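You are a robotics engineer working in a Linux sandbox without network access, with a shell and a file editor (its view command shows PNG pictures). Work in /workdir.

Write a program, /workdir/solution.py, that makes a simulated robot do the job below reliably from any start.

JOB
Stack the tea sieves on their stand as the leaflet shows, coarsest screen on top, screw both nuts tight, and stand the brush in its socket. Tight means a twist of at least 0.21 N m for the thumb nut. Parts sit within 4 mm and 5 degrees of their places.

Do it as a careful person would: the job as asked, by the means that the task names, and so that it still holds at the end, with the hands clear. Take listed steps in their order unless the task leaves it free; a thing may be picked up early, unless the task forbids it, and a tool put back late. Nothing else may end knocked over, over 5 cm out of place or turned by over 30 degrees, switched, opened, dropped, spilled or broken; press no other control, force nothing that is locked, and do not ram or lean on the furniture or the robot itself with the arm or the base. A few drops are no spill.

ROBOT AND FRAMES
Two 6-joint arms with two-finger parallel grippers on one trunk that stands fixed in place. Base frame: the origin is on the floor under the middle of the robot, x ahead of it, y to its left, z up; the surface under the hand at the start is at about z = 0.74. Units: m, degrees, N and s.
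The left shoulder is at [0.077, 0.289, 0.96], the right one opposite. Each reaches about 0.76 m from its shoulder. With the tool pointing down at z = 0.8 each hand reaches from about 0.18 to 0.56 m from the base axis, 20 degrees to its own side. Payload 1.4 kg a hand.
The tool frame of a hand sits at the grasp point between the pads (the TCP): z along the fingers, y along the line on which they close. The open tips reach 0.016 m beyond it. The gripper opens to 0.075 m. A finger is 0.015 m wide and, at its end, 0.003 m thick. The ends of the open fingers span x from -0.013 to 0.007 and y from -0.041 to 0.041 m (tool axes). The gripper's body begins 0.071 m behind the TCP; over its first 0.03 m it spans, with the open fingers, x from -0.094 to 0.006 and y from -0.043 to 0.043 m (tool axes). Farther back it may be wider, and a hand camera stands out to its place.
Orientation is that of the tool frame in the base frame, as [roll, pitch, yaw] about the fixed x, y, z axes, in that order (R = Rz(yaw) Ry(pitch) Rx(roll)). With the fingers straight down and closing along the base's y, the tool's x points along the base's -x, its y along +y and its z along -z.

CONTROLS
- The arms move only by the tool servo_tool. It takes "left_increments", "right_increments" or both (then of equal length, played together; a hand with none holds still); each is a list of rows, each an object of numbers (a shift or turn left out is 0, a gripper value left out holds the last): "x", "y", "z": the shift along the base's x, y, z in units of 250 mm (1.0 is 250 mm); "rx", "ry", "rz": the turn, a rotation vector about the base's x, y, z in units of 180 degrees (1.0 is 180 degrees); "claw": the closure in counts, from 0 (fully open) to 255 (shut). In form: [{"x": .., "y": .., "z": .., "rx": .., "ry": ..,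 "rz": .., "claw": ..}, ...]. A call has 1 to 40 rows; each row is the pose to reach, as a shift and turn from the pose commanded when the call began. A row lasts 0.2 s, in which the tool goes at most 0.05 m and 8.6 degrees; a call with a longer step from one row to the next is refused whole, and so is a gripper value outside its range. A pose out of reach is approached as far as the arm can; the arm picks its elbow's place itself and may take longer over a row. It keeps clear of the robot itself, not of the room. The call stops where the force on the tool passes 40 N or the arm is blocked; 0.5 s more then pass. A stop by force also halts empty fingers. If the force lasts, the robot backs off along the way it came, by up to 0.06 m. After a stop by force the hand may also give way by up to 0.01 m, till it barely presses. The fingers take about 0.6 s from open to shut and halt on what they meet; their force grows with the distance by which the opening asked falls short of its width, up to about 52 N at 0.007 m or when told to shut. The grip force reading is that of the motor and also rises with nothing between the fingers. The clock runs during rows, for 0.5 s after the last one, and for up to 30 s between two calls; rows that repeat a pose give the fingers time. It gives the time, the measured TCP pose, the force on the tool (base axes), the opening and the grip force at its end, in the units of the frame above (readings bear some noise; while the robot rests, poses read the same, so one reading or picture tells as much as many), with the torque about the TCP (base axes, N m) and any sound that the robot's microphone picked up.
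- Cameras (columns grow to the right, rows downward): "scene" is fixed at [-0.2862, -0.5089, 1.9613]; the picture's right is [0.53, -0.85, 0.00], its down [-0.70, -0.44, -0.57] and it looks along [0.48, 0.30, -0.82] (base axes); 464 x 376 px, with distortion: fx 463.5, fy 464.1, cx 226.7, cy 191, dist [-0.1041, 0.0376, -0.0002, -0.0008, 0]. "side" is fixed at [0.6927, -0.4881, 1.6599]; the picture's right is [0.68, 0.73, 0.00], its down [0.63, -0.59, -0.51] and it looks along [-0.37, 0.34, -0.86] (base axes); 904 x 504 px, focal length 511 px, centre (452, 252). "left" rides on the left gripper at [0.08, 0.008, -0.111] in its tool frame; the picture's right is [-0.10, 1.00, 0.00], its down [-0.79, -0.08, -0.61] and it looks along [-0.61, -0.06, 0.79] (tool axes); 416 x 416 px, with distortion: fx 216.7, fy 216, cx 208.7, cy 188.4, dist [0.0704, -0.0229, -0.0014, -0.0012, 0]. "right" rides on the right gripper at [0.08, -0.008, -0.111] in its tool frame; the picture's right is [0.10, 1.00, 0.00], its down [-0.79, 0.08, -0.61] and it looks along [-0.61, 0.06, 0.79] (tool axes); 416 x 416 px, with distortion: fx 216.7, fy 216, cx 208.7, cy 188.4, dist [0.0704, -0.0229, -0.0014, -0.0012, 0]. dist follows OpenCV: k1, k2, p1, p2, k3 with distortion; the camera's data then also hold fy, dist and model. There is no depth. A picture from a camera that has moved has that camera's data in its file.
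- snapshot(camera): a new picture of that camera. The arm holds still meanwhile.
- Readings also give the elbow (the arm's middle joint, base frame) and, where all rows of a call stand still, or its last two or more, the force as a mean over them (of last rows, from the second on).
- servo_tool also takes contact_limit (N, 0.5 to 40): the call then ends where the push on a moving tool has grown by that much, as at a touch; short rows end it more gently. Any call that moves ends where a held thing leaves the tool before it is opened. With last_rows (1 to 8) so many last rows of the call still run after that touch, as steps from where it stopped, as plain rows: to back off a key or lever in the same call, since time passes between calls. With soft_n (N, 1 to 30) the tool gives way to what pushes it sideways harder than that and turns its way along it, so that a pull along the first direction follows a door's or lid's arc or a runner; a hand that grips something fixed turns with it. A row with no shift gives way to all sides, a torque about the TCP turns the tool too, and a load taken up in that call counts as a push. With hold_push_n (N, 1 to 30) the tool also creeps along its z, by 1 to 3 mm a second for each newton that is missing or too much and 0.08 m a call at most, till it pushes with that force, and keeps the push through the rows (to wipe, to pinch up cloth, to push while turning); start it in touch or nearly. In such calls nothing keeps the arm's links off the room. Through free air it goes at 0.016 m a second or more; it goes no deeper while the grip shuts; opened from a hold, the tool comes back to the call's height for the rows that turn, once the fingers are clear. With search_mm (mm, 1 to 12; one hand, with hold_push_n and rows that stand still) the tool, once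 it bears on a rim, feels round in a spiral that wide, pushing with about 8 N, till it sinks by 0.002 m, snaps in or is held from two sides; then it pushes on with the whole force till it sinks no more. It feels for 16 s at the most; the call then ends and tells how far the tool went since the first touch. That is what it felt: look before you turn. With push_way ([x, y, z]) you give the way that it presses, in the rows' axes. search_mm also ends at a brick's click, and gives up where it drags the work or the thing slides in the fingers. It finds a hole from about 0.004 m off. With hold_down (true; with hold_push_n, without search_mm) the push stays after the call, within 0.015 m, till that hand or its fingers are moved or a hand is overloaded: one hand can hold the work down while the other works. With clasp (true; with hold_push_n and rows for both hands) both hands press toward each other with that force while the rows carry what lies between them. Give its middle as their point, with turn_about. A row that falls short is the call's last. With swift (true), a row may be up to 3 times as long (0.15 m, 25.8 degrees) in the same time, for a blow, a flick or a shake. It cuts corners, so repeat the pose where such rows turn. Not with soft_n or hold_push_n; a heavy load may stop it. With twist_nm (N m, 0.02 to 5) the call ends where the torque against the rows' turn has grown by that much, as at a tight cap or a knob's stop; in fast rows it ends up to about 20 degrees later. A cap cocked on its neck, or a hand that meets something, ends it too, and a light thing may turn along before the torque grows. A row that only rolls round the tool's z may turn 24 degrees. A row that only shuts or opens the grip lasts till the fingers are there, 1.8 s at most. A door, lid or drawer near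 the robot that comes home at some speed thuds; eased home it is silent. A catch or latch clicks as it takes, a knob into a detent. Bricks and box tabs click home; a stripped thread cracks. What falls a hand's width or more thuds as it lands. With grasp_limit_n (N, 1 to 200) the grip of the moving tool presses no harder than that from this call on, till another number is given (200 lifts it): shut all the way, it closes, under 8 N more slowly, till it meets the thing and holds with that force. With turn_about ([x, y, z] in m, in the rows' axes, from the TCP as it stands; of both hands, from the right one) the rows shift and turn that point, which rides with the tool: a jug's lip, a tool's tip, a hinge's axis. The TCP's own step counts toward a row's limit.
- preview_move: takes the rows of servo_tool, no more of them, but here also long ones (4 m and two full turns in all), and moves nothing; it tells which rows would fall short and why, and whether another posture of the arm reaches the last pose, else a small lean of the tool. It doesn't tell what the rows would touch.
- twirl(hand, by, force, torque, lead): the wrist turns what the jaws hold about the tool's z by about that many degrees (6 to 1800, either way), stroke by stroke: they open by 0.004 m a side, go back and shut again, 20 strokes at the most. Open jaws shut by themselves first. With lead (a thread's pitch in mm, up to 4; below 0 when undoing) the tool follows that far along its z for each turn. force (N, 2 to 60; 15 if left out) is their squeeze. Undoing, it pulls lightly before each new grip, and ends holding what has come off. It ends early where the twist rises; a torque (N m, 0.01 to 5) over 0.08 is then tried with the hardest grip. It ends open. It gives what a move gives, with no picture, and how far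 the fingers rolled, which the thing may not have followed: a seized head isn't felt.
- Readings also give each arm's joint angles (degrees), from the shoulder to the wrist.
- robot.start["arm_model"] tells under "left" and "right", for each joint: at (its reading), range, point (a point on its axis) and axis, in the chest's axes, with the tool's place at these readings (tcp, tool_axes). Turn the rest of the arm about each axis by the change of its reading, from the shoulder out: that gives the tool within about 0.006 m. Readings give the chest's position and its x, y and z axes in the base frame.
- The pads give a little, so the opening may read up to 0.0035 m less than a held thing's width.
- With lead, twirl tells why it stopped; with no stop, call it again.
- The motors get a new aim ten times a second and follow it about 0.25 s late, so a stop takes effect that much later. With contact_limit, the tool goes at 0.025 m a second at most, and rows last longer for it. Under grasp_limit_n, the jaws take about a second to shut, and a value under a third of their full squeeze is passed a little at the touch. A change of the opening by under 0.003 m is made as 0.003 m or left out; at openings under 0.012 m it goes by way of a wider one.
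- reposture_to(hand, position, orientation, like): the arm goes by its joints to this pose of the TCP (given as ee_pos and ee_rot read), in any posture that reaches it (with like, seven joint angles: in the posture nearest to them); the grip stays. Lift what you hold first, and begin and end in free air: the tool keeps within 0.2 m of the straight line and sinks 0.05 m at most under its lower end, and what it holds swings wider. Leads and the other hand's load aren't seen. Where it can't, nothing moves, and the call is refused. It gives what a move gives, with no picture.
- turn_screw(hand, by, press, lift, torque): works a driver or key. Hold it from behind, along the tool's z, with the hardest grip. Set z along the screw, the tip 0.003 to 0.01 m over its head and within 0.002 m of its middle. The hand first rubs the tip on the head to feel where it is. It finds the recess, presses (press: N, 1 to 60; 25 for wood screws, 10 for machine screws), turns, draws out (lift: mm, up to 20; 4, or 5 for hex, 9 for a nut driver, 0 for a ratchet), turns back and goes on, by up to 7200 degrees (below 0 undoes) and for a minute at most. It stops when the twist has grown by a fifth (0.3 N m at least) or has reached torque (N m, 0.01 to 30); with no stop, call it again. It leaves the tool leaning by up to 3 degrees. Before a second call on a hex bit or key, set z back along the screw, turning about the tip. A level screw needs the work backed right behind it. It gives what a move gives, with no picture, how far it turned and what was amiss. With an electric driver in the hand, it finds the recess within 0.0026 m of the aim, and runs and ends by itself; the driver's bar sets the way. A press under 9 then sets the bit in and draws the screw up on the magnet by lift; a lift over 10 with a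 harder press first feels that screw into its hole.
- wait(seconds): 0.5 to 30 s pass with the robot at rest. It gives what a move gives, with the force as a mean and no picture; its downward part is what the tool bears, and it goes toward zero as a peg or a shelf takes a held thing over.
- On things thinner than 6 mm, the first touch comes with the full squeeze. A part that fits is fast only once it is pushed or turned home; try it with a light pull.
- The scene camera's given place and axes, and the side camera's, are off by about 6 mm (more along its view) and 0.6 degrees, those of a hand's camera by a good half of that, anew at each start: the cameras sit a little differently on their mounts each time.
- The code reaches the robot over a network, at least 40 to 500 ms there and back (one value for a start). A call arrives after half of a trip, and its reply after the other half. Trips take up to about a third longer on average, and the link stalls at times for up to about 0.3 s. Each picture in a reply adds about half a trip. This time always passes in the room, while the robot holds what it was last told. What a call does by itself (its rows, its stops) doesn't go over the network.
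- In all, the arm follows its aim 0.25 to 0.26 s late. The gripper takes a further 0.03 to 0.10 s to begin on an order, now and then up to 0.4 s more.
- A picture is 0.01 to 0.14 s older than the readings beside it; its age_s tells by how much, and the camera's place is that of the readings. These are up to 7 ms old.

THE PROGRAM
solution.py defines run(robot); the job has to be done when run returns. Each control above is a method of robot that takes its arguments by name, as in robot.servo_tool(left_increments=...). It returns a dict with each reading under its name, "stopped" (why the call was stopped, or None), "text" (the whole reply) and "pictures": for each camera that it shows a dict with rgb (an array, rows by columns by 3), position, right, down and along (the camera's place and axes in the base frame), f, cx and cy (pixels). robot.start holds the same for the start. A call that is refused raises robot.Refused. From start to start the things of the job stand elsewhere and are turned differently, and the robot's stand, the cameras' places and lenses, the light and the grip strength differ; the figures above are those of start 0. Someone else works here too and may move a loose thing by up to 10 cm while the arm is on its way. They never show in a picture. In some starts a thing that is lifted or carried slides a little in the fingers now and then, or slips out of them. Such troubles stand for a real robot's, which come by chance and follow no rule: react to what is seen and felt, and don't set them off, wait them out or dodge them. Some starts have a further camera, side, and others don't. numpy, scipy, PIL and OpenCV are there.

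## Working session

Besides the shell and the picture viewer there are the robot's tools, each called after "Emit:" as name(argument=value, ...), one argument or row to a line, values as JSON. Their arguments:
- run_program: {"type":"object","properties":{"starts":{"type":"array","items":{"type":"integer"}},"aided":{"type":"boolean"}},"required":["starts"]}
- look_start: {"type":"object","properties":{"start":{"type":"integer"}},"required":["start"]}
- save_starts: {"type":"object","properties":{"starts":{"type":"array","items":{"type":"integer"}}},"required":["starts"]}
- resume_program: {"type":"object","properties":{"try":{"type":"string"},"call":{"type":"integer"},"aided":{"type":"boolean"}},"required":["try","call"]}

Start 0 reads:
t: 0.0
left_ee_pos: [0.314, 0.1102, 0.9627]
left_ee_rot: [179.0, -0.8, -179.9]
left_ft_force: [0.1, -1.0, -0.4]
left_wrist_torque: [0.01, -0.01, -0.02]
left_grip_width: 0.075
left_grasp_force: 0.1
left_joint angles: [32.7, 19.1, 0.0, 86.3, 75.9, 90.4, 32.8]
left_elbow: [0.1499, 0.2422, 1.2091]
right_ee_pos: [0.3036, -0.1395, 0.9628]
right_ee_rot: [179.7, -0.1, -180.0]
right_ft_force: [0.0, 0.9, 0.5]
right_wrist_torque: [0.0, 0.05, 0.03]
right_grip_width: 0.075
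right_grasp_force: 0.2
right_joint angles: [29.0, 12.6, 0.0, 94.5, 72.9, 89.7, 29.0]
right_elbow: [0.1279, -0.2619, 1.218]
chest position: [-0.0, -0.0001, 0.9601]
chest axes: [[1.0, 0.0, 0.0], [0.0, 1.0, 0.0], [0.0, 0.0, 1.0]]
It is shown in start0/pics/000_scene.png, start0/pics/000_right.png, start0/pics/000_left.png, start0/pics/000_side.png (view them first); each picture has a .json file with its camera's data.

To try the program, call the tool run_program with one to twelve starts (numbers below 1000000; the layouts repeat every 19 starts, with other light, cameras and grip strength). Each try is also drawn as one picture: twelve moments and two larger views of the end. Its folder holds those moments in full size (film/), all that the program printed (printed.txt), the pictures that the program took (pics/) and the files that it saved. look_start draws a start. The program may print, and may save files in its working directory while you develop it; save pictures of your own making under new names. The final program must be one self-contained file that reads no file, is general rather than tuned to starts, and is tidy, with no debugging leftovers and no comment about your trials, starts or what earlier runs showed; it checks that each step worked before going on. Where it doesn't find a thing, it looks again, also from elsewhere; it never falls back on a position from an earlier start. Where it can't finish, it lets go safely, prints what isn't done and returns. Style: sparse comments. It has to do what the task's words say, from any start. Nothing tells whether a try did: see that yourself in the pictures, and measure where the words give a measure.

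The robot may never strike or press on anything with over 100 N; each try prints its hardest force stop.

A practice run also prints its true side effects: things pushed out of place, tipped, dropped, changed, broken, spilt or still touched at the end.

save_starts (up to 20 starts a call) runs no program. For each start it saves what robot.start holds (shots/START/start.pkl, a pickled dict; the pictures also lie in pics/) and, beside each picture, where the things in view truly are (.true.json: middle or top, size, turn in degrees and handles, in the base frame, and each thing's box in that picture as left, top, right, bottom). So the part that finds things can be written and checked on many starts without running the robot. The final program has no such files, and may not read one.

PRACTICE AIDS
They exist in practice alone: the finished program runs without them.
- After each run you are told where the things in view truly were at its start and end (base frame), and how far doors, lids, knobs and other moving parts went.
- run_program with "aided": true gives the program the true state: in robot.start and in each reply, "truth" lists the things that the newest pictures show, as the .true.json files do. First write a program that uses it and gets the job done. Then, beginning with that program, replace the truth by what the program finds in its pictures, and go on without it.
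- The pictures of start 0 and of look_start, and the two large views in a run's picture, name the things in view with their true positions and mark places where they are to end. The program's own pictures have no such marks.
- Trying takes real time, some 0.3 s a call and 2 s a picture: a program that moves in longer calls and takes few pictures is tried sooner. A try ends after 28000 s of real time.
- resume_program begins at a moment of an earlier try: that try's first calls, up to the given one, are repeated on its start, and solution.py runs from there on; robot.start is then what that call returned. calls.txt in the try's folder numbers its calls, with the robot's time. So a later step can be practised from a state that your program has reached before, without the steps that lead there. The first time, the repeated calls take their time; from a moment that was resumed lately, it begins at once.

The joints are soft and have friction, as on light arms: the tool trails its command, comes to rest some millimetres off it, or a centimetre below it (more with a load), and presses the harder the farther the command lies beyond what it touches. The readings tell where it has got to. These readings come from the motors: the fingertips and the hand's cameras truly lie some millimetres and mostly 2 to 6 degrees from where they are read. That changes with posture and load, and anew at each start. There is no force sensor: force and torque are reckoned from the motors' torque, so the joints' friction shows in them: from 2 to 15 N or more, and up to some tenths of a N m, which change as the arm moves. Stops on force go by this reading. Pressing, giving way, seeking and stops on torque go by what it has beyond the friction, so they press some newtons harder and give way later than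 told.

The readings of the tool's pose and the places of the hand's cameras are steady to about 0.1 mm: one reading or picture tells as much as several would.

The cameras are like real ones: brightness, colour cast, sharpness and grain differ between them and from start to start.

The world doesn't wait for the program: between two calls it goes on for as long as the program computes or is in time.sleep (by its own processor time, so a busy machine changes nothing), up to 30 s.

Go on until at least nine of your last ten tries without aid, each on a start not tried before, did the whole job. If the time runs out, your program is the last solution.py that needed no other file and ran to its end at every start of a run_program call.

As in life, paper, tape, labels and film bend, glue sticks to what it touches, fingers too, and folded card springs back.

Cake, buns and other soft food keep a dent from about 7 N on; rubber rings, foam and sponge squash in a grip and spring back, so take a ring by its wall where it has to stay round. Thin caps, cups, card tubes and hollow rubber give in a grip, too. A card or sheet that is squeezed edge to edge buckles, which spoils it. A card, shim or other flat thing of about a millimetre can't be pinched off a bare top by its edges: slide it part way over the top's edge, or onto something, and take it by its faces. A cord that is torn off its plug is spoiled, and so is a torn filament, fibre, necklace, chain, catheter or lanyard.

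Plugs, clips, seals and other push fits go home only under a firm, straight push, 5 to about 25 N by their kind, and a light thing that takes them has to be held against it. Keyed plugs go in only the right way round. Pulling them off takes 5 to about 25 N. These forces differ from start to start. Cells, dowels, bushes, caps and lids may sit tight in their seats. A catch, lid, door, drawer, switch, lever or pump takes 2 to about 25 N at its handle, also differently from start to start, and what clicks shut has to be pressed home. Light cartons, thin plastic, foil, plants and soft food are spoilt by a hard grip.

```bash
cd /workdir; ls -laR . | head -50; for f in start0/pics/*.json; do echo $f; cat $f; echo; done; nproc; free -g; python3 -c "import cv2, numpy, scipy; print(cv2.__version__, numpy.__version__, scipy.__version__)"
```

```text
.:
total 16
drwxr-xr-x  4 agent agent 4096 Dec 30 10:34 .
drwxr-xr-x 22 root  root  4096 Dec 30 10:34 ..
drwxr-xr-x  2 agent agent 4096 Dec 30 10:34 pics
drwxr-xr-x  3 agent agent 4096 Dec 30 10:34 start0

./pics:
total 8
drwxr-xr-x 2 agent agent 4096 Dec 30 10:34 .
drwxr-xr-x 4 agent agent 4096 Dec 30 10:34 ..

./start0:
total 12
drwxr-xr-x 3 agent agent 4096 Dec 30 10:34 .
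drwxr-xr-x 4 agent agent 4096 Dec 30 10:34 ..
drwxr-xr-x 2 agent agent 4096 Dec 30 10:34 pics

./start0/pics:
total 1500
drwxr-xr-x 2 agent agent   4096 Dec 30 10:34 .
drwxr-xr-x 3 agent agent   4096 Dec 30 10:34 ..
-rw-r--r-- 1 agent agent    279 Jan  1  1970 000_left.json
-rw-r--r-- 1 agent agent 255706 Jan  1  1970 000_left.png
-rw-r--r-- 1 agent agent    279 Jan  1  1970 000_right.json
-rw-r--r-- 1 agent agent 251755 Jan  1  1970 000_right.png
-rw-r--r-- 1 agent agent    279 Jan  1  1970 000_scene.json
-rw-r--r-- 1 agent agent 291757 Jan  1  1970 000_scene.png
-rw-r--r-- 1 agent agent    196 Jan  1  1970 000_side.json
-rw-r--r-- 1 agent agent 702652 Jan  1  1970 000_side.png
start0/pics/000_left.json
{"position": [0.2345, 0.1154, 1.0745], "right": [0.0977, 0.9951, 0.0169], "down": [0.7957, -0.0883, 0.5991], "along": [0.5977, -0.0451, -0.8005], "f": 216.7, "cx": 208.7, "cy": 188.4, "fy": 216.0, "dist": [0.0704, -0.0229, -0.0014, -0.0012, 0], "model": "radial", "age_s": 0.117}
start0/pics/000_right.json
{"position": [0.2233, -0.1467, 1.0739], "right": [-0.0955, 0.9954, 0.0049], "down": [0.7886, 0.0727, 0.6107], "along": [0.6075, 0.0622, -0.7919], "f": 216.7, "cx": 208.7, "cy": 188.4, "fy": 216.0, "dist": [0.0704, -0.0229, -0.0014, -0.0012, 0], "model": "radial", "age_s": 0.112}
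start0/pics/000_scene.json
{"position": [-0.2862, -0.5089, 1.9613], "right": [0.5312, -0.8472, 0.0], "down": [-0.6969, -0.437, -0.5686], "along": [0.4817, 0.3021, -0.8226], "f": 463.5, "cx": 226.7, "cy": 191.0, "fy": 464.1, "dist": [-0.1041, 0.0376, -0.0002, -0.0008, 0], "model": "radial", "age_s": 0.134}
start0/pics/000_side.json
{"position": [0.6927, -0.4881, 1.6599], "right": [0.6812, 0.7321, 0.0], "down": [0.6319, -0.5879, -0.505], "along": [-0.3697, 0.344, -0.8631], "f": 510.9, "cx": 452.0, "cy": 252.0, "age_s": 0.123}
2
               total        used        free      shared  buff/cache   available
Mem:               3           0           3           0           0           3
Swap:              0           0           0
4.12.0 2.3.5 1.16.1
```

View /workdir/start0/pics/000_scene.png

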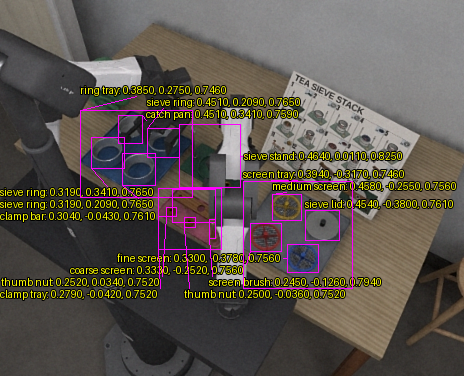

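View /workdir/start0/pics/000_side.png

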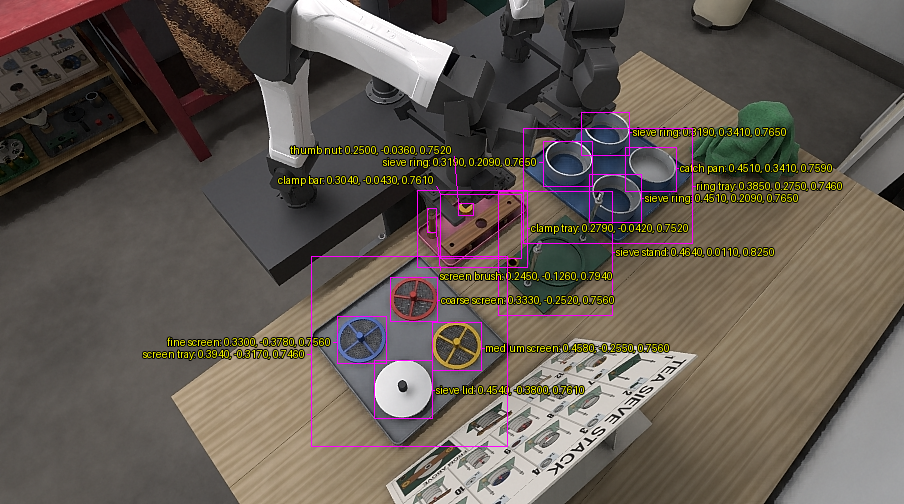

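View /workdir/start0/pics/000_left.png

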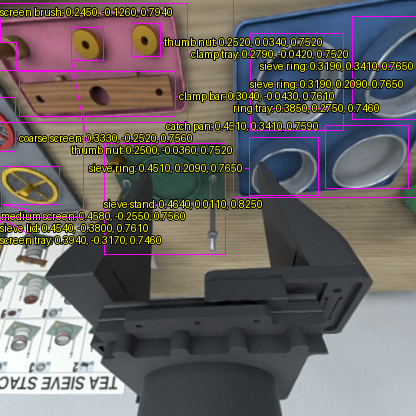

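View /workdir/start0/pics/000_right.png

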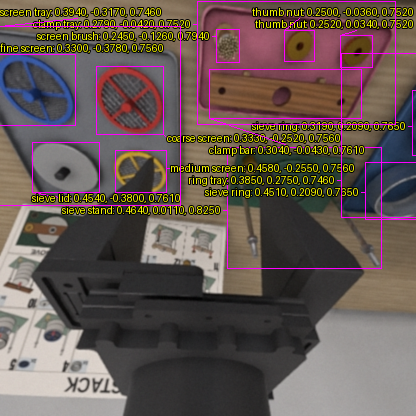

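Emit:
save_starts(
  starts=[0,1,2,3,4,5,6,7,8,9,10,11,12,13,14,15,16,17,18],
)

```text
shots/0: start.pkl, pics/000_scene.true.json, pics/000_right.true.json, pics/000_left.true.json, pics/000_side.true.json
shots/1: start.pkl, pics/000_scene.true.json, pics/000_right.true.json, pics/000_left.true.json, pics/000_side.true.json
shots/2: start.pkl, pics/000_scene.true.json, pics/000_right.true.json, pics/000_left.true.json, pics/000_side.true.json
shots/3: start.pkl, pics/000_scene.true.json, pics/000_right.true.json, pics/000_left.true.json, pics/000_side.true.json
shots/4: start.pkl, pics/000_scene.true.json, pics/000_right.true.json, pics/000_left.true.json, pics/000_side.true.json
shots/5: start.pkl, pics/000_scene.true.json, pics/000_right.true.json, pics/000_left.true.json, pics/000_side.true.json
shots/6: start.pkl, pics/000_scene.true.json, pics/000_right.true.json, pics/000_left.true.json, pics/000_side.true.json
shots/7: start.pkl, pics/000_scene.true.json, pics/000_right.true.json, pics/000_left.true.json, pics/000_side.true.json
shots/8: start.pkl, pics/000_scene.true.json, pics/000_right.true.json, pics/000_left.true.json, pics/000_side.true.json
shots/9: start.pkl, pics/000_scene.true.json, pics/000_right.true.json, pics/000_left.true.json, pics/000_side.true.json
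shots/10: start.pkl, pics/000_scene.true.json, pics/000_right.true.json, pics/000_left.true.json, pics/000_side.true.json
shots/11: start.pkl, pics/000_scene.true.json, pics/000_right.true.json, pics/000_left.true.json, pics/000_side.true.json
shots/12: start.pkl, pics/000_scene.true.json, pics/000_right.true.json, pics/000_left.true.json, pics/000_side.true.json
shots/13: start.pkl, pics/000_scene.true.json, pics/000_right.true.json, pics/000_left.true.json, pics/000_side.true.json
shots/14: start.pkl, pics/000_scene.true.json, pics/000_right.true.json, pics/000_left.true.json, pics/000_side.true.json
shots/15: start.pkl, pics/000_scene.true.json, pics/000_right.true.json, pics/000_left.true.json, pics/000_side.true.json
shots/16: start.pkl, pics/000_scene.true.json, pics/000_right.true.json, pics/000_left.true.json, pics/000_side.true.json
shots/17: start.pkl, pics/000_scene.true.json, pics/000_right.true.json, pics/000_left.true.json, pics/000_side.true.json
shots/18: start.pkl, pics/000_scene.true.json, pics/000_right.true.json, pics/000_left.true.json, pics/000_side.true.json
```

```bash
cd /workdir; ls shots/0 shots/0/pics; cat shots/0/pics/000_side.true.json; echo; python3 -c "
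import pickle
s=pickle.load(open('shots/0/start.pkl','rb'))
for k,v in s.items():
    if k=='pictures':
        for c,p in v.items(): print(c,{a:(b if a!='rgb' else b.shape) for a,b in p.items()})
    else: print(k,':',v)
"
```

```text
shots/0:
pics
start.pkl

shots/0/pics:
000_left.json
000_left.png
000_left.true.json
000_right.json
000_right.png
000_right.true.json
000_scene.json
000_scene.png
000_scene.true.json
000_side.json
000_side.png
000_side.true.json
{"time_s": 0.0, "things": [{"name": "sieve stand", "centre": [0.464, 0.011, 0.825], "size": [0.2, 0.13, 0.17], "yaw": -92.0, "tilt": 0, "foot_top_z": [0.74, 0.91], "box": [498, 191, 612, 315]}, {"name": "catch pan", "centre": [0.451, 0.341, 0.759], "size": [0.102, 0.102, 0.03], "yaw": 90.0, "tilt": 0, "foot_top_z": [0.744, 0.774], "box": [625, 147, 676, 191]}, {"name": "sieve ring", "centre": [0.319, 0.341, 0.765], "size": [0.102, 0.102, 0.042], "yaw": 90.0, "tilt": 0, "foot_top_z": [0.744, 0.786], "box": [581, 112, 629, 155]}, {"name": "fine screen", "centre": [0.33, -0.378, 0.756], "size": [0.091, 0.091, 0.024], "yaw": 89.0, "tilt": 0, "foot_top_z": [0.744, 0.768], "box": [337, 316, 386, 363]}, {"name": "sieve ring", "centre": [0.319, 0.209, 0.765], "size": [0.102, 0.102, 0.042], "yaw": 90.0, "tilt": 0, "foot_top_z": [0.744, 0.786], "box": [543, 141, 592, 186]}, {"name": "medium screen", "centre": [0.458, -0.255, 0.756], "size": [0.091, 0.091, 0.024], "yaw": 109.0, "tilt": 0, "foot_top_z": [0.744, 0.768], "box": [432, 322, 481, 370]}, {"name": "sieve ring", "centre": [0.451, 0.209, 0.765], "size": [0.102, 0.102, 0.042], "yaw": 90.0, "tilt": 0, "foot_top_z": [0.744, 0.786], "box": [589, 174, 641, 222]}, {"name": "coarse screen", "centre": [0.333, -0.252, 0.756], "size": [0.091, 0.091, 0.024], "yaw": 129.0, "tilt":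 0, "foot_top_z": [0.744, 0.768], "box": [390, 277, 437, 321]}, {"name": "sieve lid", "centre": [0.454, -0.38, 0.761], "size": [0.102, 0.102, 0.034], "yaw": 89.0, "tilt": 0, "foot_top_z": [0.744, 0.778], "box": [374, 360, 432, 418]}, {"name": "clamp bar", "centre": [0.304, -0.043, 0.761], "size": [0.192, 0.038, 0.01], "yaw": -92.0, "tilt": 0, "foot_top_z": [0.756, 0.766], "box": [440, 194, 521, 258]}, {"name": "screen brush", "centre": [0.245, -0.126, 0.794], "size": [0.02, 0.02, 0.101], "yaw": 88.0, "tilt": 0, "foot_top_z": [0.744, 0.845], "box": [427, 208, 436, 232]}, {"name": "thumb nut", "centre": [0.252, 0.034, 0.752], "size": [0.03, 0.03, 0.016], "yaw": 88.0, "tilt": 0, "foot_top_z": [0.744, 0.76]}, {"name": "thumb nut", "centre": [0.25, -0.036, 0.752], "size": [0.03, 0.03, 0.016], "yaw": 88.0, "tilt": 0, "foot_top_z": [0.744, 0.76], "box": [458, 203, 473, 215]}, {"name": "clamp tray", "centre": [0.279, -0.042, 0.752], "size": [0.225, 0.115, 0.024], "yaw": -92.0, "tilt": 0, "foot_top_z": [0.74, 0.764], "box": [417, 190, 527, 267]}, {"name": "ring tray", "centre": [0.385, 0.275, 0.746], "size": [0.275, 0.275, 0.013], "yaw": -90.0, "tilt": 0, "foot_top_z": [0.74, 0.753], "box": [523, 128, 692, 243]}, {"name": "screen tray", "centre": [0.394, -0.317, 0.746], "size": [0.265, 0.265, 0.013], "yaw": -91.0, "tilt": 0, "foot_top_z": [0.74, 0.753], "box": [311, 256, 507, 446]}]}
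stopped : None
text : t: 0.0
left_ee_pos: [0.314, 0.1102, 0.9627]
left_ee_rot: [179.0, -0.8, -179.9]
left_ft_force: [0.1, -1.0, -0.4]
left_wrist_torque: [0.01, -0.01, -0.02]
left_grip_width: 0.075
left_grasp_force: 0.1
left_joint angles: [32.7, 19.1, 0.0, 86.3, 75.9, 90.4, 32.8]
left_elbow: [0.1499, 0.2422, 1.2091]
right_ee_pos: [0.3036, -0.1395, 0.9628]
right_ee_rot: [179.7, -0.1, -180.0]
right_ft_force: [0.0, 0.9, 0.5]
right_wrist_torque: [0.0, 0.05, 0.03]
right_grip_width: 0.075
right_grasp_force: 0.2
right_joint angles: [29.0, 12.6, 0.0, 94.5, 72.9, 89.7, 29.0]
right_elbow: [0.1279, -0.2619, 1.218]
chest position: [-0.0, -0.0001, 0.9601]
chest axes: [[1.0, 0.0, 0.0], [0.0, 1.0, 0.0], [0.0, 0.0, 1.0]]
t : 0.0
left_ee_pos : [0.314, 0.1102, 0.9627]
left_ee_rot : [179.0, -0.8, -179.9]
left_ft_force : [0.1, -1.0, -0.4]
left_wrist_torque : [0.01, -0.01, -0.02]
left_grip_width : 0.075
left_grasp_force : 0.1
left_joint angles : [32.7, 19.1, 0.0, 86.3, 75.9, 90.4, 32.8]
left_elbow : [0.1499, 0.2422, 1.2091]
right_ee_pos : [0.3036, -0.1395, 0.9628]
right_ee_rot : [179.7, -0.1, -180.0]
right_ft_force : [0.0, 0.9, 0.5]
right_wrist_torque : [0.0, 0.05, 0.03]
right_grip_width : 0.075
right_grasp_force : 0.2
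right_joint angles : [29.0, 12.6, 0.0, 94.5, 72.9, 89.7, 29.0]
right_elbow : [0.1279, -0.2619, 1.218]
chest position : [-0.0, -0.0001, 0.9601]
chest axes : [[1.0, 0.0, 0.0], [0.0, 1.0, 0.0], [0.0, 0.0, 1.0]]
scene {'position': array([-0.2862, -0.5089,  1.9613]), 'right': array([ 0.5312, -0.8472,  0.    ]), 'down': array([-0.6969, -0.437 , -0.5686]), 'along': array([ 0.4817,  0.3021, -0.8226]), 'f': 463.5, 'cx': 226.7, 'cy': 191.0, 'fy': 464.1, 'dist': array([-0.1041,  0.0376, -0.0002, -0.0008,  0.    ]), 'model': 'radial', 'age_s': 0.134, 'rgb': (376, 464, 3)}
right {'position': array([ 0.2233, -0.1467,  1.0739]), 'right': array([-0.0955,  0.9954,  0.0049]), 'down': array([0.7886, 0.0727, 0.6107]), 'along': array([ 0.6075,  0.0622, -0.7919]), 'f': 216.7, 'cx': 208.7, 'cy': 188.4, 'fy': 216.0, 'dist': array([ 0.0704, -0.0229, -0.0014, -0.0012,  0.    ]), 'model': 'radial', 'age_s': 0.112, 'rgb': (416, 416, 3)}
left {'position': array([0.2345, 0.1154, 1.0745]), 'right': array([0.0977, 0.9951, 0.0169]), 'down': array([ 0.7957, -0.0883,  0.5991]), 'along': array([ 0.5977, -0.0451, -0.8005]), 'f': 216.7, 'cx': 208.7, 'cy': 188.4, 'fy': 216.0, 'dist': array([ 0.0704, -0.0229, -0.0014, -0.0012,  0.    ]), 'model': 'radial', 'age_s': 0.117, 'rgb': (416, 416, 3)}
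side {'position': array([ 0.6927, -0.4881,  1.6599]), 'right': array([0.6812, 0.7321, 0.    ]), 'down': array([ 0.6319, -0.5879, -0.505 ]), 'along': array([-0.3697,  0.344 , -0.8631]), 'f': 510.9, 'cx': 452.0, 'cy': 252.0, 'age_s': 0.123, 'rgb': (504, 904, 3)}
arm_model : {'left': {'at': [32.71, 19.11, 0.0, 86.27, 75.86, 90.43, 32.79], 'range': [[-148.0, 173.0], [-88.0, 118.0], [0.0, 0.0], [2.0, 175.0], [-88.0, 88.0], [2.0, 178.0], [-118.0, 118.0]], 'point': [[0.06, 0.3, -0.0409], [0.0768, 0.2892, 0.0], [0.0768, 0.2892, 0.0], [0.1495, 0.2425, 0.2495], [0.3617, 0.1062, 0.2423], [0.3936, 0.0857, 0.1675], [0.3599, 0.1077, 0.1331]], 'axis': [[0.0, 0.0, -1.0], [0.5405, 0.8414, 0.0], [0.0, 0.0, 0.0], [0.5405, 0.8414, 0.0], [0.5405, 0.8414, 0.0], [0.8412, -0.5403, -0.0216], [0.0141, -0.018, 0.9997]], 'slides': [False, False, False, False, False, False, False], 'tcp': [0.314, 0.11, 0.0027], 'tool_axes': [[-0.9999, -0.0013, 0.014], [-0.001, 0.9998, 0.018], [-0.0141, 0.018, -0.9997]]}, 'right': {'at': [29.02, 12.57, 0.0, 94.47, 72.94, 89.71, 29.05], 'range': [[-148.0, 173.0], [-88.0, 118.0], [0.0, 0.0], [2.0, 175.0], [-88.0, 88.0], [2.0, 178.0], [-118.0, 118.0]], 'point': [[0.06, -0.3, -0.0409], [0.0775, -0.2903, 0.0], [0.0775, -0.2903, 0.0], [0.1277, -0.2624, 0.2577], [0.3479, -0.1402, 0.2432], [0.3825, -0.1211, 0.1693], [0.3479, -0.1401, 0.1339]], 'axis': [[0.0, 0.0, 1.0], [-0.4851, 0.8745, 0.0], [0.0, 0.0, 0.0], [-0.4851, 0.8745, 0.0], [-0.4851, 0.8745, 0.0], [-0.8745, -0.4851, -0.0004], [-0.0021, 0.0046, -1.0]], 'slides': [False, False, False, False, False, False, False], 'tcp': [0.3036, -0.1395, 0.003], 'tool_axes': [[-1.0, 0.0005, 0.0021], [0.0005, 1.0, 0.0046], [-0.0021, 0.0046, -1.0]]}}
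```

```bash
cd /workdir; python3 -c "
import pickle, json, numpy as np
from PIL import Image
for i in range(19):
    s=pickle.load(open(f'shots/{i}/start.pkl','rb'))
    th={}
    for c in s['pictures']:
        for t in json.load(open(f'shots/{i}/pics/000_{c}.true.json'))['things']:
            th[(t['name'],tuple(t['centre']))]=t
    print('==',i,list(s['pictures']), s['left_ee_pos'], s['right_ee_pos'], s['chest position'], s['pictures']['scene']['position'], s['pictures']['scene']['rgb'].shape)
    for k in sorted(th): print('   ',k[0],k[1],th[k]['size'],th[k]['yaw'])
" | head -330
```

```text
== 0 ['scene', 'right', 'left', 'side'] [0.314, 0.1102, 0.9627] [0.3036, -0.1395, 0.9628] [-0.0, -0.0001, 0.9601] [-0.2862 -0.5089  1.9613] (376, 464, 3)
    catch pan (0.451, 0.341, 0.759) [0.102, 0.102, 0.03] 90.0
    clamp bar (0.304, -0.043, 0.761) [0.192, 0.038, 0.01] -92.0
    clamp tray (0.279, -0.042, 0.752) [0.225, 0.115, 0.024] -92.0
    coarse screen (0.333, -0.252, 0.756) [0.091, 0.091, 0.024] 129.0
    fine screen (0.33, -0.378, 0.756) [0.091, 0.091, 0.024] 89.0
    medium screen (0.458, -0.255, 0.756) [0.091, 0.091, 0.024] 109.0
    ring tray (0.385, 0.275, 0.746) [0.275, 0.275, 0.013] -90.0
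    screen brush (0.245, -0.126, 0.794) [0.02, 0.02, 0.101] 88.0
    screen tray (0.394, -0.317, 0.746) [0.265, 0.265, 0.013] -91.0
    sieve lid (0.454, -0.38, 0.761) [0.102, 0.102, 0.034] 89.0
    sieve ring (0.319, 0.209, 0.765) [0.102, 0.102, 0.042] 90.0
    sieve ring (0.319, 0.341, 0.765) [0.102, 0.102, 0.042] 90.0
    sieve ring (0.451, 0.209, 0.765) [0.102, 0.102, 0.042] 90.0
    sieve stand (0.464, 0.011, 0.825) [0.2, 0.13, 0.17] -92.0
    thumb nut (0.25, -0.036, 0.752) [0.03, 0.03, 0.016] 88.0
    thumb nut (0.252, 0.034, 0.752) [0.03, 0.03, 0.016] 88.0
== 1 ['scene', 'right', 'left', 'side'] [0.3217, 0.2331, 1.0076] [0.2668, -0.0666, 0.9966] [0.0, 0.0001, 0.96] [ 0.7923 -0.5755  1.4373] (376, 464, 3)
    catch pan (0.464, 0.429, 0.759) [0.102, 0.102, 0.03] 86.0
    clamp bar (0.31, 0.09, 0.761) [0.192, 0.038, 0.01] -90.0
    clamp tray (0.285, 0.09, 0.752) [0.225, 0.115, 0.024] -90.0
    coarse screen (0.322, -0.127, 0.756) [0.091, 0.091, 0.024] 130.0
    fine screen (0.318, -0.268, 0.756) [0.091, 0.091, 0.024] 22.0
    medium screen (0.448, -0.127, 0.756) [0.091, 0.091, 0.024] 110.0
    ring tray (0.393, 0.368, 0.746) [0.275, 0.275, 0.013] -94.0
    screen brush (0.254, 0.005, 0.794) [0.02, 0.02, 0.101] 90.0
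    screen tray (0.385, -0.19, 0.746) [0.265, 0.265, 0.013] -90.0
    sieve lid (0.447, -0.252, 0.761) [0.102, 0.102, 0.034] 90.0
    sieve ring (0.323, 0.307, 0.765) [0.102, 0.102, 0.042] 86.0
    sieve ring (0.333, 0.439, 0.765) [0.102, 0.102, 0.042] 86.0
    sieve ring (0.454, 0.297, 0.765) [0.102, 0.102, 0.042] 86.0
    sieve stand (0.442, 0.083, 0.825) [0.2, 0.13, 0.17] -93.0
    thumb nut (0.255, 0.095, 0.752) [0.03, 0.03, 0.016] 90.0
    thumb nut (0.255, 0.165, 0.752) [0.03, 0.03, 0.016] 90.0
== 2 ['scene', 'right', 'left', 'side'] [0.309, 0.2489, 0.9826] [0.2704, -0.0302, 0.9627] [0.0001, -0.0001, 0.96] [ 0.5798 -0.6068  1.4821] (376, 464, 3)
    catch pan (0.55, 0.484, 0.759) [0.102, 0.102, 0.03] 90.0
    clamp bar (0.41, 0.14, 0.761) [0.192, 0.038, 0.01] -90.0
    clamp tray (0.385, 0.14, 0.752) [0.225, 0.115, 0.024] -90.0
    coarse screen (0.425, -0.07, 0.756) [0.091, 0.091, 0.024] 127.0
    fine screen (0.418, -0.195, 0.756) [0.091, 0.091, 0.024] 87.0
    medium screen (0.55, -0.077, 0.756) [0.091, 0.091, 0.024] 107.0
    ring tray (0.484, 0.419, 0.746) [0.275, 0.275, 0.013] -90.0
    screen brush (0.354, 0.055, 0.794) [0.02, 0.02, 0.101] 90.0
    screen tray (0.484, -0.136, 0.746) [0.265, 0.265, 0.013] -93.0
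    sieve lid (0.542, -0.201, 0.761) [0.102, 0.102, 0.034] 87.0
    sieve ring (0.418, 0.353, 0.765) [0.102, 0.102, 0.042] 90.0
    sieve ring (0.418, 0.485, 0.765) [0.102, 0.102, 0.042] 90.0
    sieve ring (0.55, 0.352, 0.765) [0.102, 0.102, 0.042] 90.0
    sieve stand (0.556, 0.157, 0.825) [0.2, 0.13, 0.17] -83.0
    thumb nut (0.355, 0.145, 0.752) [0.03, 0.03, 0.016] 90.0
    thumb nut (0.355, 0.215, 0.752) [0.03, 0.03, 0.016] 90.0
== 3 ['scene', 'right', 'left', 'side'] [0.2987, 0.1509, 0.9644] [0.2651, -0.0658, 0.9883] [-0.0, -0.0001, 0.9601] [-0.2435 -0.4594  1.4019] (376, 464, 3)
    catch pan (0.502, 0.432, 0.759) [0.102, 0.102, 0.03] 86.0
    clamp bar (0.354, 0.077, 0.761) [0.192, 0.038, 0.01] -91.0
    clamp tray (0.329, 0.078, 0.752) [0.225, 0.115, 0.024] -91.0
    coarse screen (0.371, -0.153, 0.756) [0.091, 0.091, 0.024] 128.0
    fine screen (0.367, -0.278, 0.756) [0.091, 0.091, 0.024] 88.0
    medium screen (0.496, -0.156, 0.756) [0.091, 0.091, 0.024] 108.0
    ring tray (0.432, 0.371, 0.746) [0.275, 0.275, 0.013] -94.0
    screen brush (0.296, -0.007, 0.794) [0.02, 0.02, 0.101] 89.0
    screen tray (0.432, -0.217, 0.746) [0.265, 0.265, 0.013] -92.0
    sieve lid (0.492, -0.281, 0.761) [0.102, 0.102, 0.034] 88.0
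    sieve ring (0.362, 0.309, 0.765) [0.102, 0.102, 0.042] 86.0
    sieve ring (0.37, 0.441, 0.765) [0.102, 0.102, 0.042] 86.0
    sieve ring (0.494, 0.301, 0.765) [0.102, 0.102, 0.042] 86.0
    sieve stand (0.512, 0.105, 0.825) [0.2, 0.13, 0.17] 91.0
    thumb nut (0.299, 0.083, 0.752) [0.03, 0.03, 0.016] 89.0
    thumb nut (0.3, 0.153, 0.752) [0.03, 0.03, 0.016] 89.0
== 4 ['scene', 'right', 'left', 'side'] [0.3083, 0.1178, 0.9924] [0.3192, -0.0991, 0.9628] [-0.0, 0.0002, 0.96] [ 0.8139 -0.6407  1.4064] (376, 464, 3)
    catch pan (0.449, 0.396, 0.759) [0.102, 0.102, 0.03] 90.0
    clamp bar (0.31, 0.04, 0.761) [0.192, 0.038, 0.01] -90.0
    clamp tray (0.285, 0.04, 0.752) [0.225, 0.115, 0.024] -90.0
    coarse screen (0.324, -0.178, 0.756) [0.091, 0.091, 0.024] 132.0
    fine screen (0.329, -0.303, 0.756) [0.091, 0.091, 0.024] 92.0
    medium screen (0.45, -0.174, 0.756) [0.091, 0.091, 0.024] 112.0
    ring tray (0.383, 0.33, 0.746) [0.275, 0.275, 0.013] -90.0
    screen brush (0.254, -0.045, 0.794) [0.02, 0.02, 0.101] 90.0
    screen tray (0.389, -0.238, 0.746) [0.265, 0.265, 0.013] -88.0
    sieve lid (0.453, -0.298, 0.761) [0.102, 0.102, 0.034] 92.0
    sieve ring (0.317, 0.264, 0.765) [0.102, 0.102, 0.042] 90.0
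    sieve ring (0.317, 0.396, 0.765) [0.102, 0.102, 0.042] 90.0
    sieve ring (0.449, 0.264, 0.765) [0.102, 0.102, 0.042] 90.0
    sieve stand (0.443, 0.03, 0.825) [0.2, 0.13, 0.17] -85.0
    thumb nut (0.255, 0.045, 0.752) [0.03, 0.03, 0.016] 90.0
    thumb nut (0.255, 0.115, 0.752) [0.03, 0.03, 0.016] 90.0
== 5 ['scene', 'right', 'left', 'side'] [0.3063, 0.1301, 0.9643] [0.3056, -0.1322, 0.9637] [-0.0001, -0.0001, 0.9599] [0.3003 0.7326 1.5139] (376, 464, 3)
    catch pan (0.601, 0.391, 0.759) [0.102, 0.102, 0.03] 90.0
    clamp bar (0.46, 0.054, 0.761) [0.192, 0.038, 0.01] -89.0
    clamp tray (0.435, 0.054, 0.752) [0.225, 0.115, 0.024] -89.0
    coarse screen (0.472, -0.174, 0.756) [0.091, 0.091, 0.024] 128.0
    fine screen (0.467, -0.319, 0.756) [0.091, 0.091, 0.024] -91.0
    medium screen (0.598, -0.178, 0.756) [0.091, 0.091, 0.024] 108.0
    ring tray (0.535, 0.325, 0.746) [0.275, 0.275, 0.013] -90.0
    screen brush (0.405, -0.032, 0.794) [0.02, 0.02, 0.101] 91.0
    screen tray (0.533, -0.239, 0.746) [0.265, 0.265, 0.013] -92.0
    sieve lid (0.593, -0.302, 0.761) [0.102, 0.102, 0.034] 88.0
    sieve ring (0.469, 0.259, 0.765) [0.102, 0.102, 0.042] 90.0
    sieve ring (0.469, 0.391, 0.765) [0.102, 0.102, 0.042] 90.0
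    sieve ring (0.601, 0.259, 0.765) [0.102, 0.102, 0.042] 90.0
    sieve stand (0.593, 0.024, 0.825) [0.2, 0.13, 0.17] -82.0
    thumb nut (0.404, 0.128, 0.752) [0.03, 0.03, 0.016] 91.0
    thumb nut (0.405, 0.058, 0.752) [0.03, 0.03, 0.016] 91.0
== 6 ['scene', 'right', 'left', 'side'] [0.3381, 0.3085, 0.9867] [0.2697, -0.0392, 0.9633] [-0.0, -0.0001, 0.9599] [ 0.8008 -0.4106  1.537 ] (376, 464, 3)
    catch pan (0.455, 0.483, 0.759) [0.102, 0.102, 0.03] 88.0
    clamp bar (0.31, 0.14, 0.761) [0.192, 0.038, 0.01] -90.0
    clamp tray (0.285, 0.14, 0.752) [0.225, 0.115, 0.024] -90.0
    coarse screen (0.297, -0.107, 0.756) [0.091, 0.091, 0.024] 140.0
    fine screen (0.319, -0.23, 0.756) [0.091, 0.091, 0.024] 100.0
    medium screen (0.421, -0.085, 0.756) [0.091, 0.091, 0.024] 120.0
    ring tray (0.387, 0.419, 0.746) [0.275, 0.275, 0.013] -92.0
    screen brush (0.254, 0.055, 0.794) [0.02, 0.02, 0.101] 90.0
    screen tray (0.37, -0.158, 0.746) [0.265, 0.265, 0.013] -80.0
    sieve lid (0.442, -0.208, 0.761) [0.102, 0.102, 0.034] 100.0
    sieve ring (0.319, 0.354, 0.765) [0.102, 0.102, 0.042] 88.0
    sieve ring (0.323, 0.486, 0.765) [0.102, 0.102, 0.042] 88.0
    sieve ring (0.451, 0.351, 0.765) [0.102, 0.102, 0.042] 88.0
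    sieve stand (0.429, 0.137, 0.825) [0.2, 0.13, 0.17] -93.0
    thumb nut (0.255, 0.145, 0.752) [0.03, 0.03, 0.016] 90.0
    thumb nut (0.255, 0.215, 0.752) [0.03, 0.03, 0.016] 90.0
== 7 ['scene', 'right', 'left', 'side'] [0.2904, 0.2683, 1.0273] [0.27, -0.0086, 0.9622] [-0.0, -0.0, 0.96] [ 0.39   -0.7198  1.3899] (376, 464, 3)
    catch pan (0.501, 0.491, 0.759) [0.102, 0.102, 0.03] 90.0
    clamp bar (0.357, 0.152, 0.761) [0.192, 0.038, 0.01] -91.0
    clamp tray (0.332, 0.152, 0.752) [0.225, 0.115, 0.024] -91.0
    coarse screen (0.374, -0.077, 0.756) [0.091, 0.091, 0.024] 129.0
    fine screen (0.373, -0.202, 0.756) [0.091, 0.091, 0.024] 89.0
    medium screen (0.5, -0.078, 0.756) [0.091, 0.091, 0.024] 109.0
    ring tray (0.435, 0.425, 0.746) [0.275, 0.275, 0.013] -90.0
    screen brush (0.3, 0.067, 0.794) [0.02, 0.02, 0.101] 89.0
    screen tray (0.436, -0.14, 0.746) [0.265, 0.265, 0.013] -91.0
    sieve lid (0.497, -0.203, 0.761) [0.102, 0.102, 0.034] 89.0
    sieve ring (0.369, 0.359, 0.765) [0.102, 0.102, 0.042] 90.0
    sieve ring (0.369, 0.491, 0.765) [0.102, 0.102, 0.042] 90.0
    sieve ring (0.501, 0.359, 0.765) [0.102, 0.102, 0.042] 90.0
    sieve stand (0.501, 0.154, 0.825) [0.2, 0.13, 0.17] -83.0
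    thumb nut (0.302, 0.157, 0.752) [0.03, 0.03, 0.016] 89.0
    thumb nut (0.303, 0.227, 0.752) [0.03, 0.03, 0.016] 89.0
== 8 ['scene', 'right', 'left', 'side'] [0.2798, 0.1829, 1.0131] [0.2684, -0.0512, 0.9973] [-0.0, 0.0002, 0.9601] [-0.1819  1.2603  2.059 ] (376, 464, 3)
    catch pan (0.551, 0.491, 0.759) [0.102, 0.102, 0.03] 90.0
    clamp bar (0.403, 0.155, 0.761) [0.192, 0.038, 0.01] -86.0
    clamp tray (0.378, 0.153, 0.752) [0.225, 0.115, 0.024] -86.0
    coarse screen (0.426, -0.09, 0.756) [0.091, 0.091, 0.024] 131.0
    fine screen (0.429, -0.215, 0.756) [0.091, 0.091, 0.024] 91.0
    medium screen (0.551, -0.087, 0.756) [0.091, 0.091, 0.024] 111.0
    ring tray (0.485, 0.425, 0.746) [0.275, 0.275, 0.013] -90.0
    screen brush (0.354, 0.066, 0.794) [0.02, 0.02, 0.101] 94.0
    screen tray (0.49, -0.151, 0.746) [0.265, 0.265, 0.013] -89.0
    sieve lid (0.554, -0.211, 0.761) [0.102, 0.102, 0.034] 91.0
    sieve ring (0.419, 0.359, 0.765) [0.102, 0.102, 0.042] 90.0
    sieve ring (0.419, 0.491, 0.765) [0.102, 0.102, 0.042] 90.0
    sieve ring (0.551, 0.359, 0.765) [0.102, 0.102, 0.042] 90.0
    sieve stand (0.562, 0.155, 0.825) [0.2, 0.13, 0.17] -92.0
    thumb nut (0.343, 0.225, 0.752) [0.03, 0.03, 0.016] 94.0
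    thumb nut (0.348, 0.156, 0.752) [0.03, 0.03, 0.016] 94.0
== 9 ['scene', 'right', 'left', 'side'] [0.285, 0.4243, 0.9611] [0.2329, -0.4994, 0.9629] [0.0, 0.0002, 0.9598] [ 0.3297 -0.7584  1.6043] (376, 464, 3)
    catch pan (0.551, 0.291, 0.759) [0.102, 0.102, 0.03] 90.0
    clamp bar (0.403, -0.063, 0.761) [0.192, 0.038, 0.01] -85.0
    coarse screen (0.42, -0.272, 0.756) [0.091, 0.091, 0.024] 130.0
    fine screen (0.421, -0.398, 0.756) [0.091, 0.091, 0.024] 90.0Traceback (most recent call last):
  File "<string>", line 11, in <module>
    for k in sorted(th): print('   ',k[0],k[1],th[k]['size'],th[k]['yaw'])
                                               ~~~~~^^^^^^^^
KeyError: 'size'
```

```bash
cd /workdir; mkdir -p tmp; python3 -c "
from PIL import Image
for g in range(2):
  W=Image.new('RGB',(464*4,376*3))
  for j in range(10):
    i=g*10+j
    if i>18: break
    W.paste(Image.open(f'shots/{i}/pics/000_scene.png'),((j%4)*464,(j//4)*376))
  W.save(f'tmp/scenes{g}.png')
"
```

```text
(no output)
```

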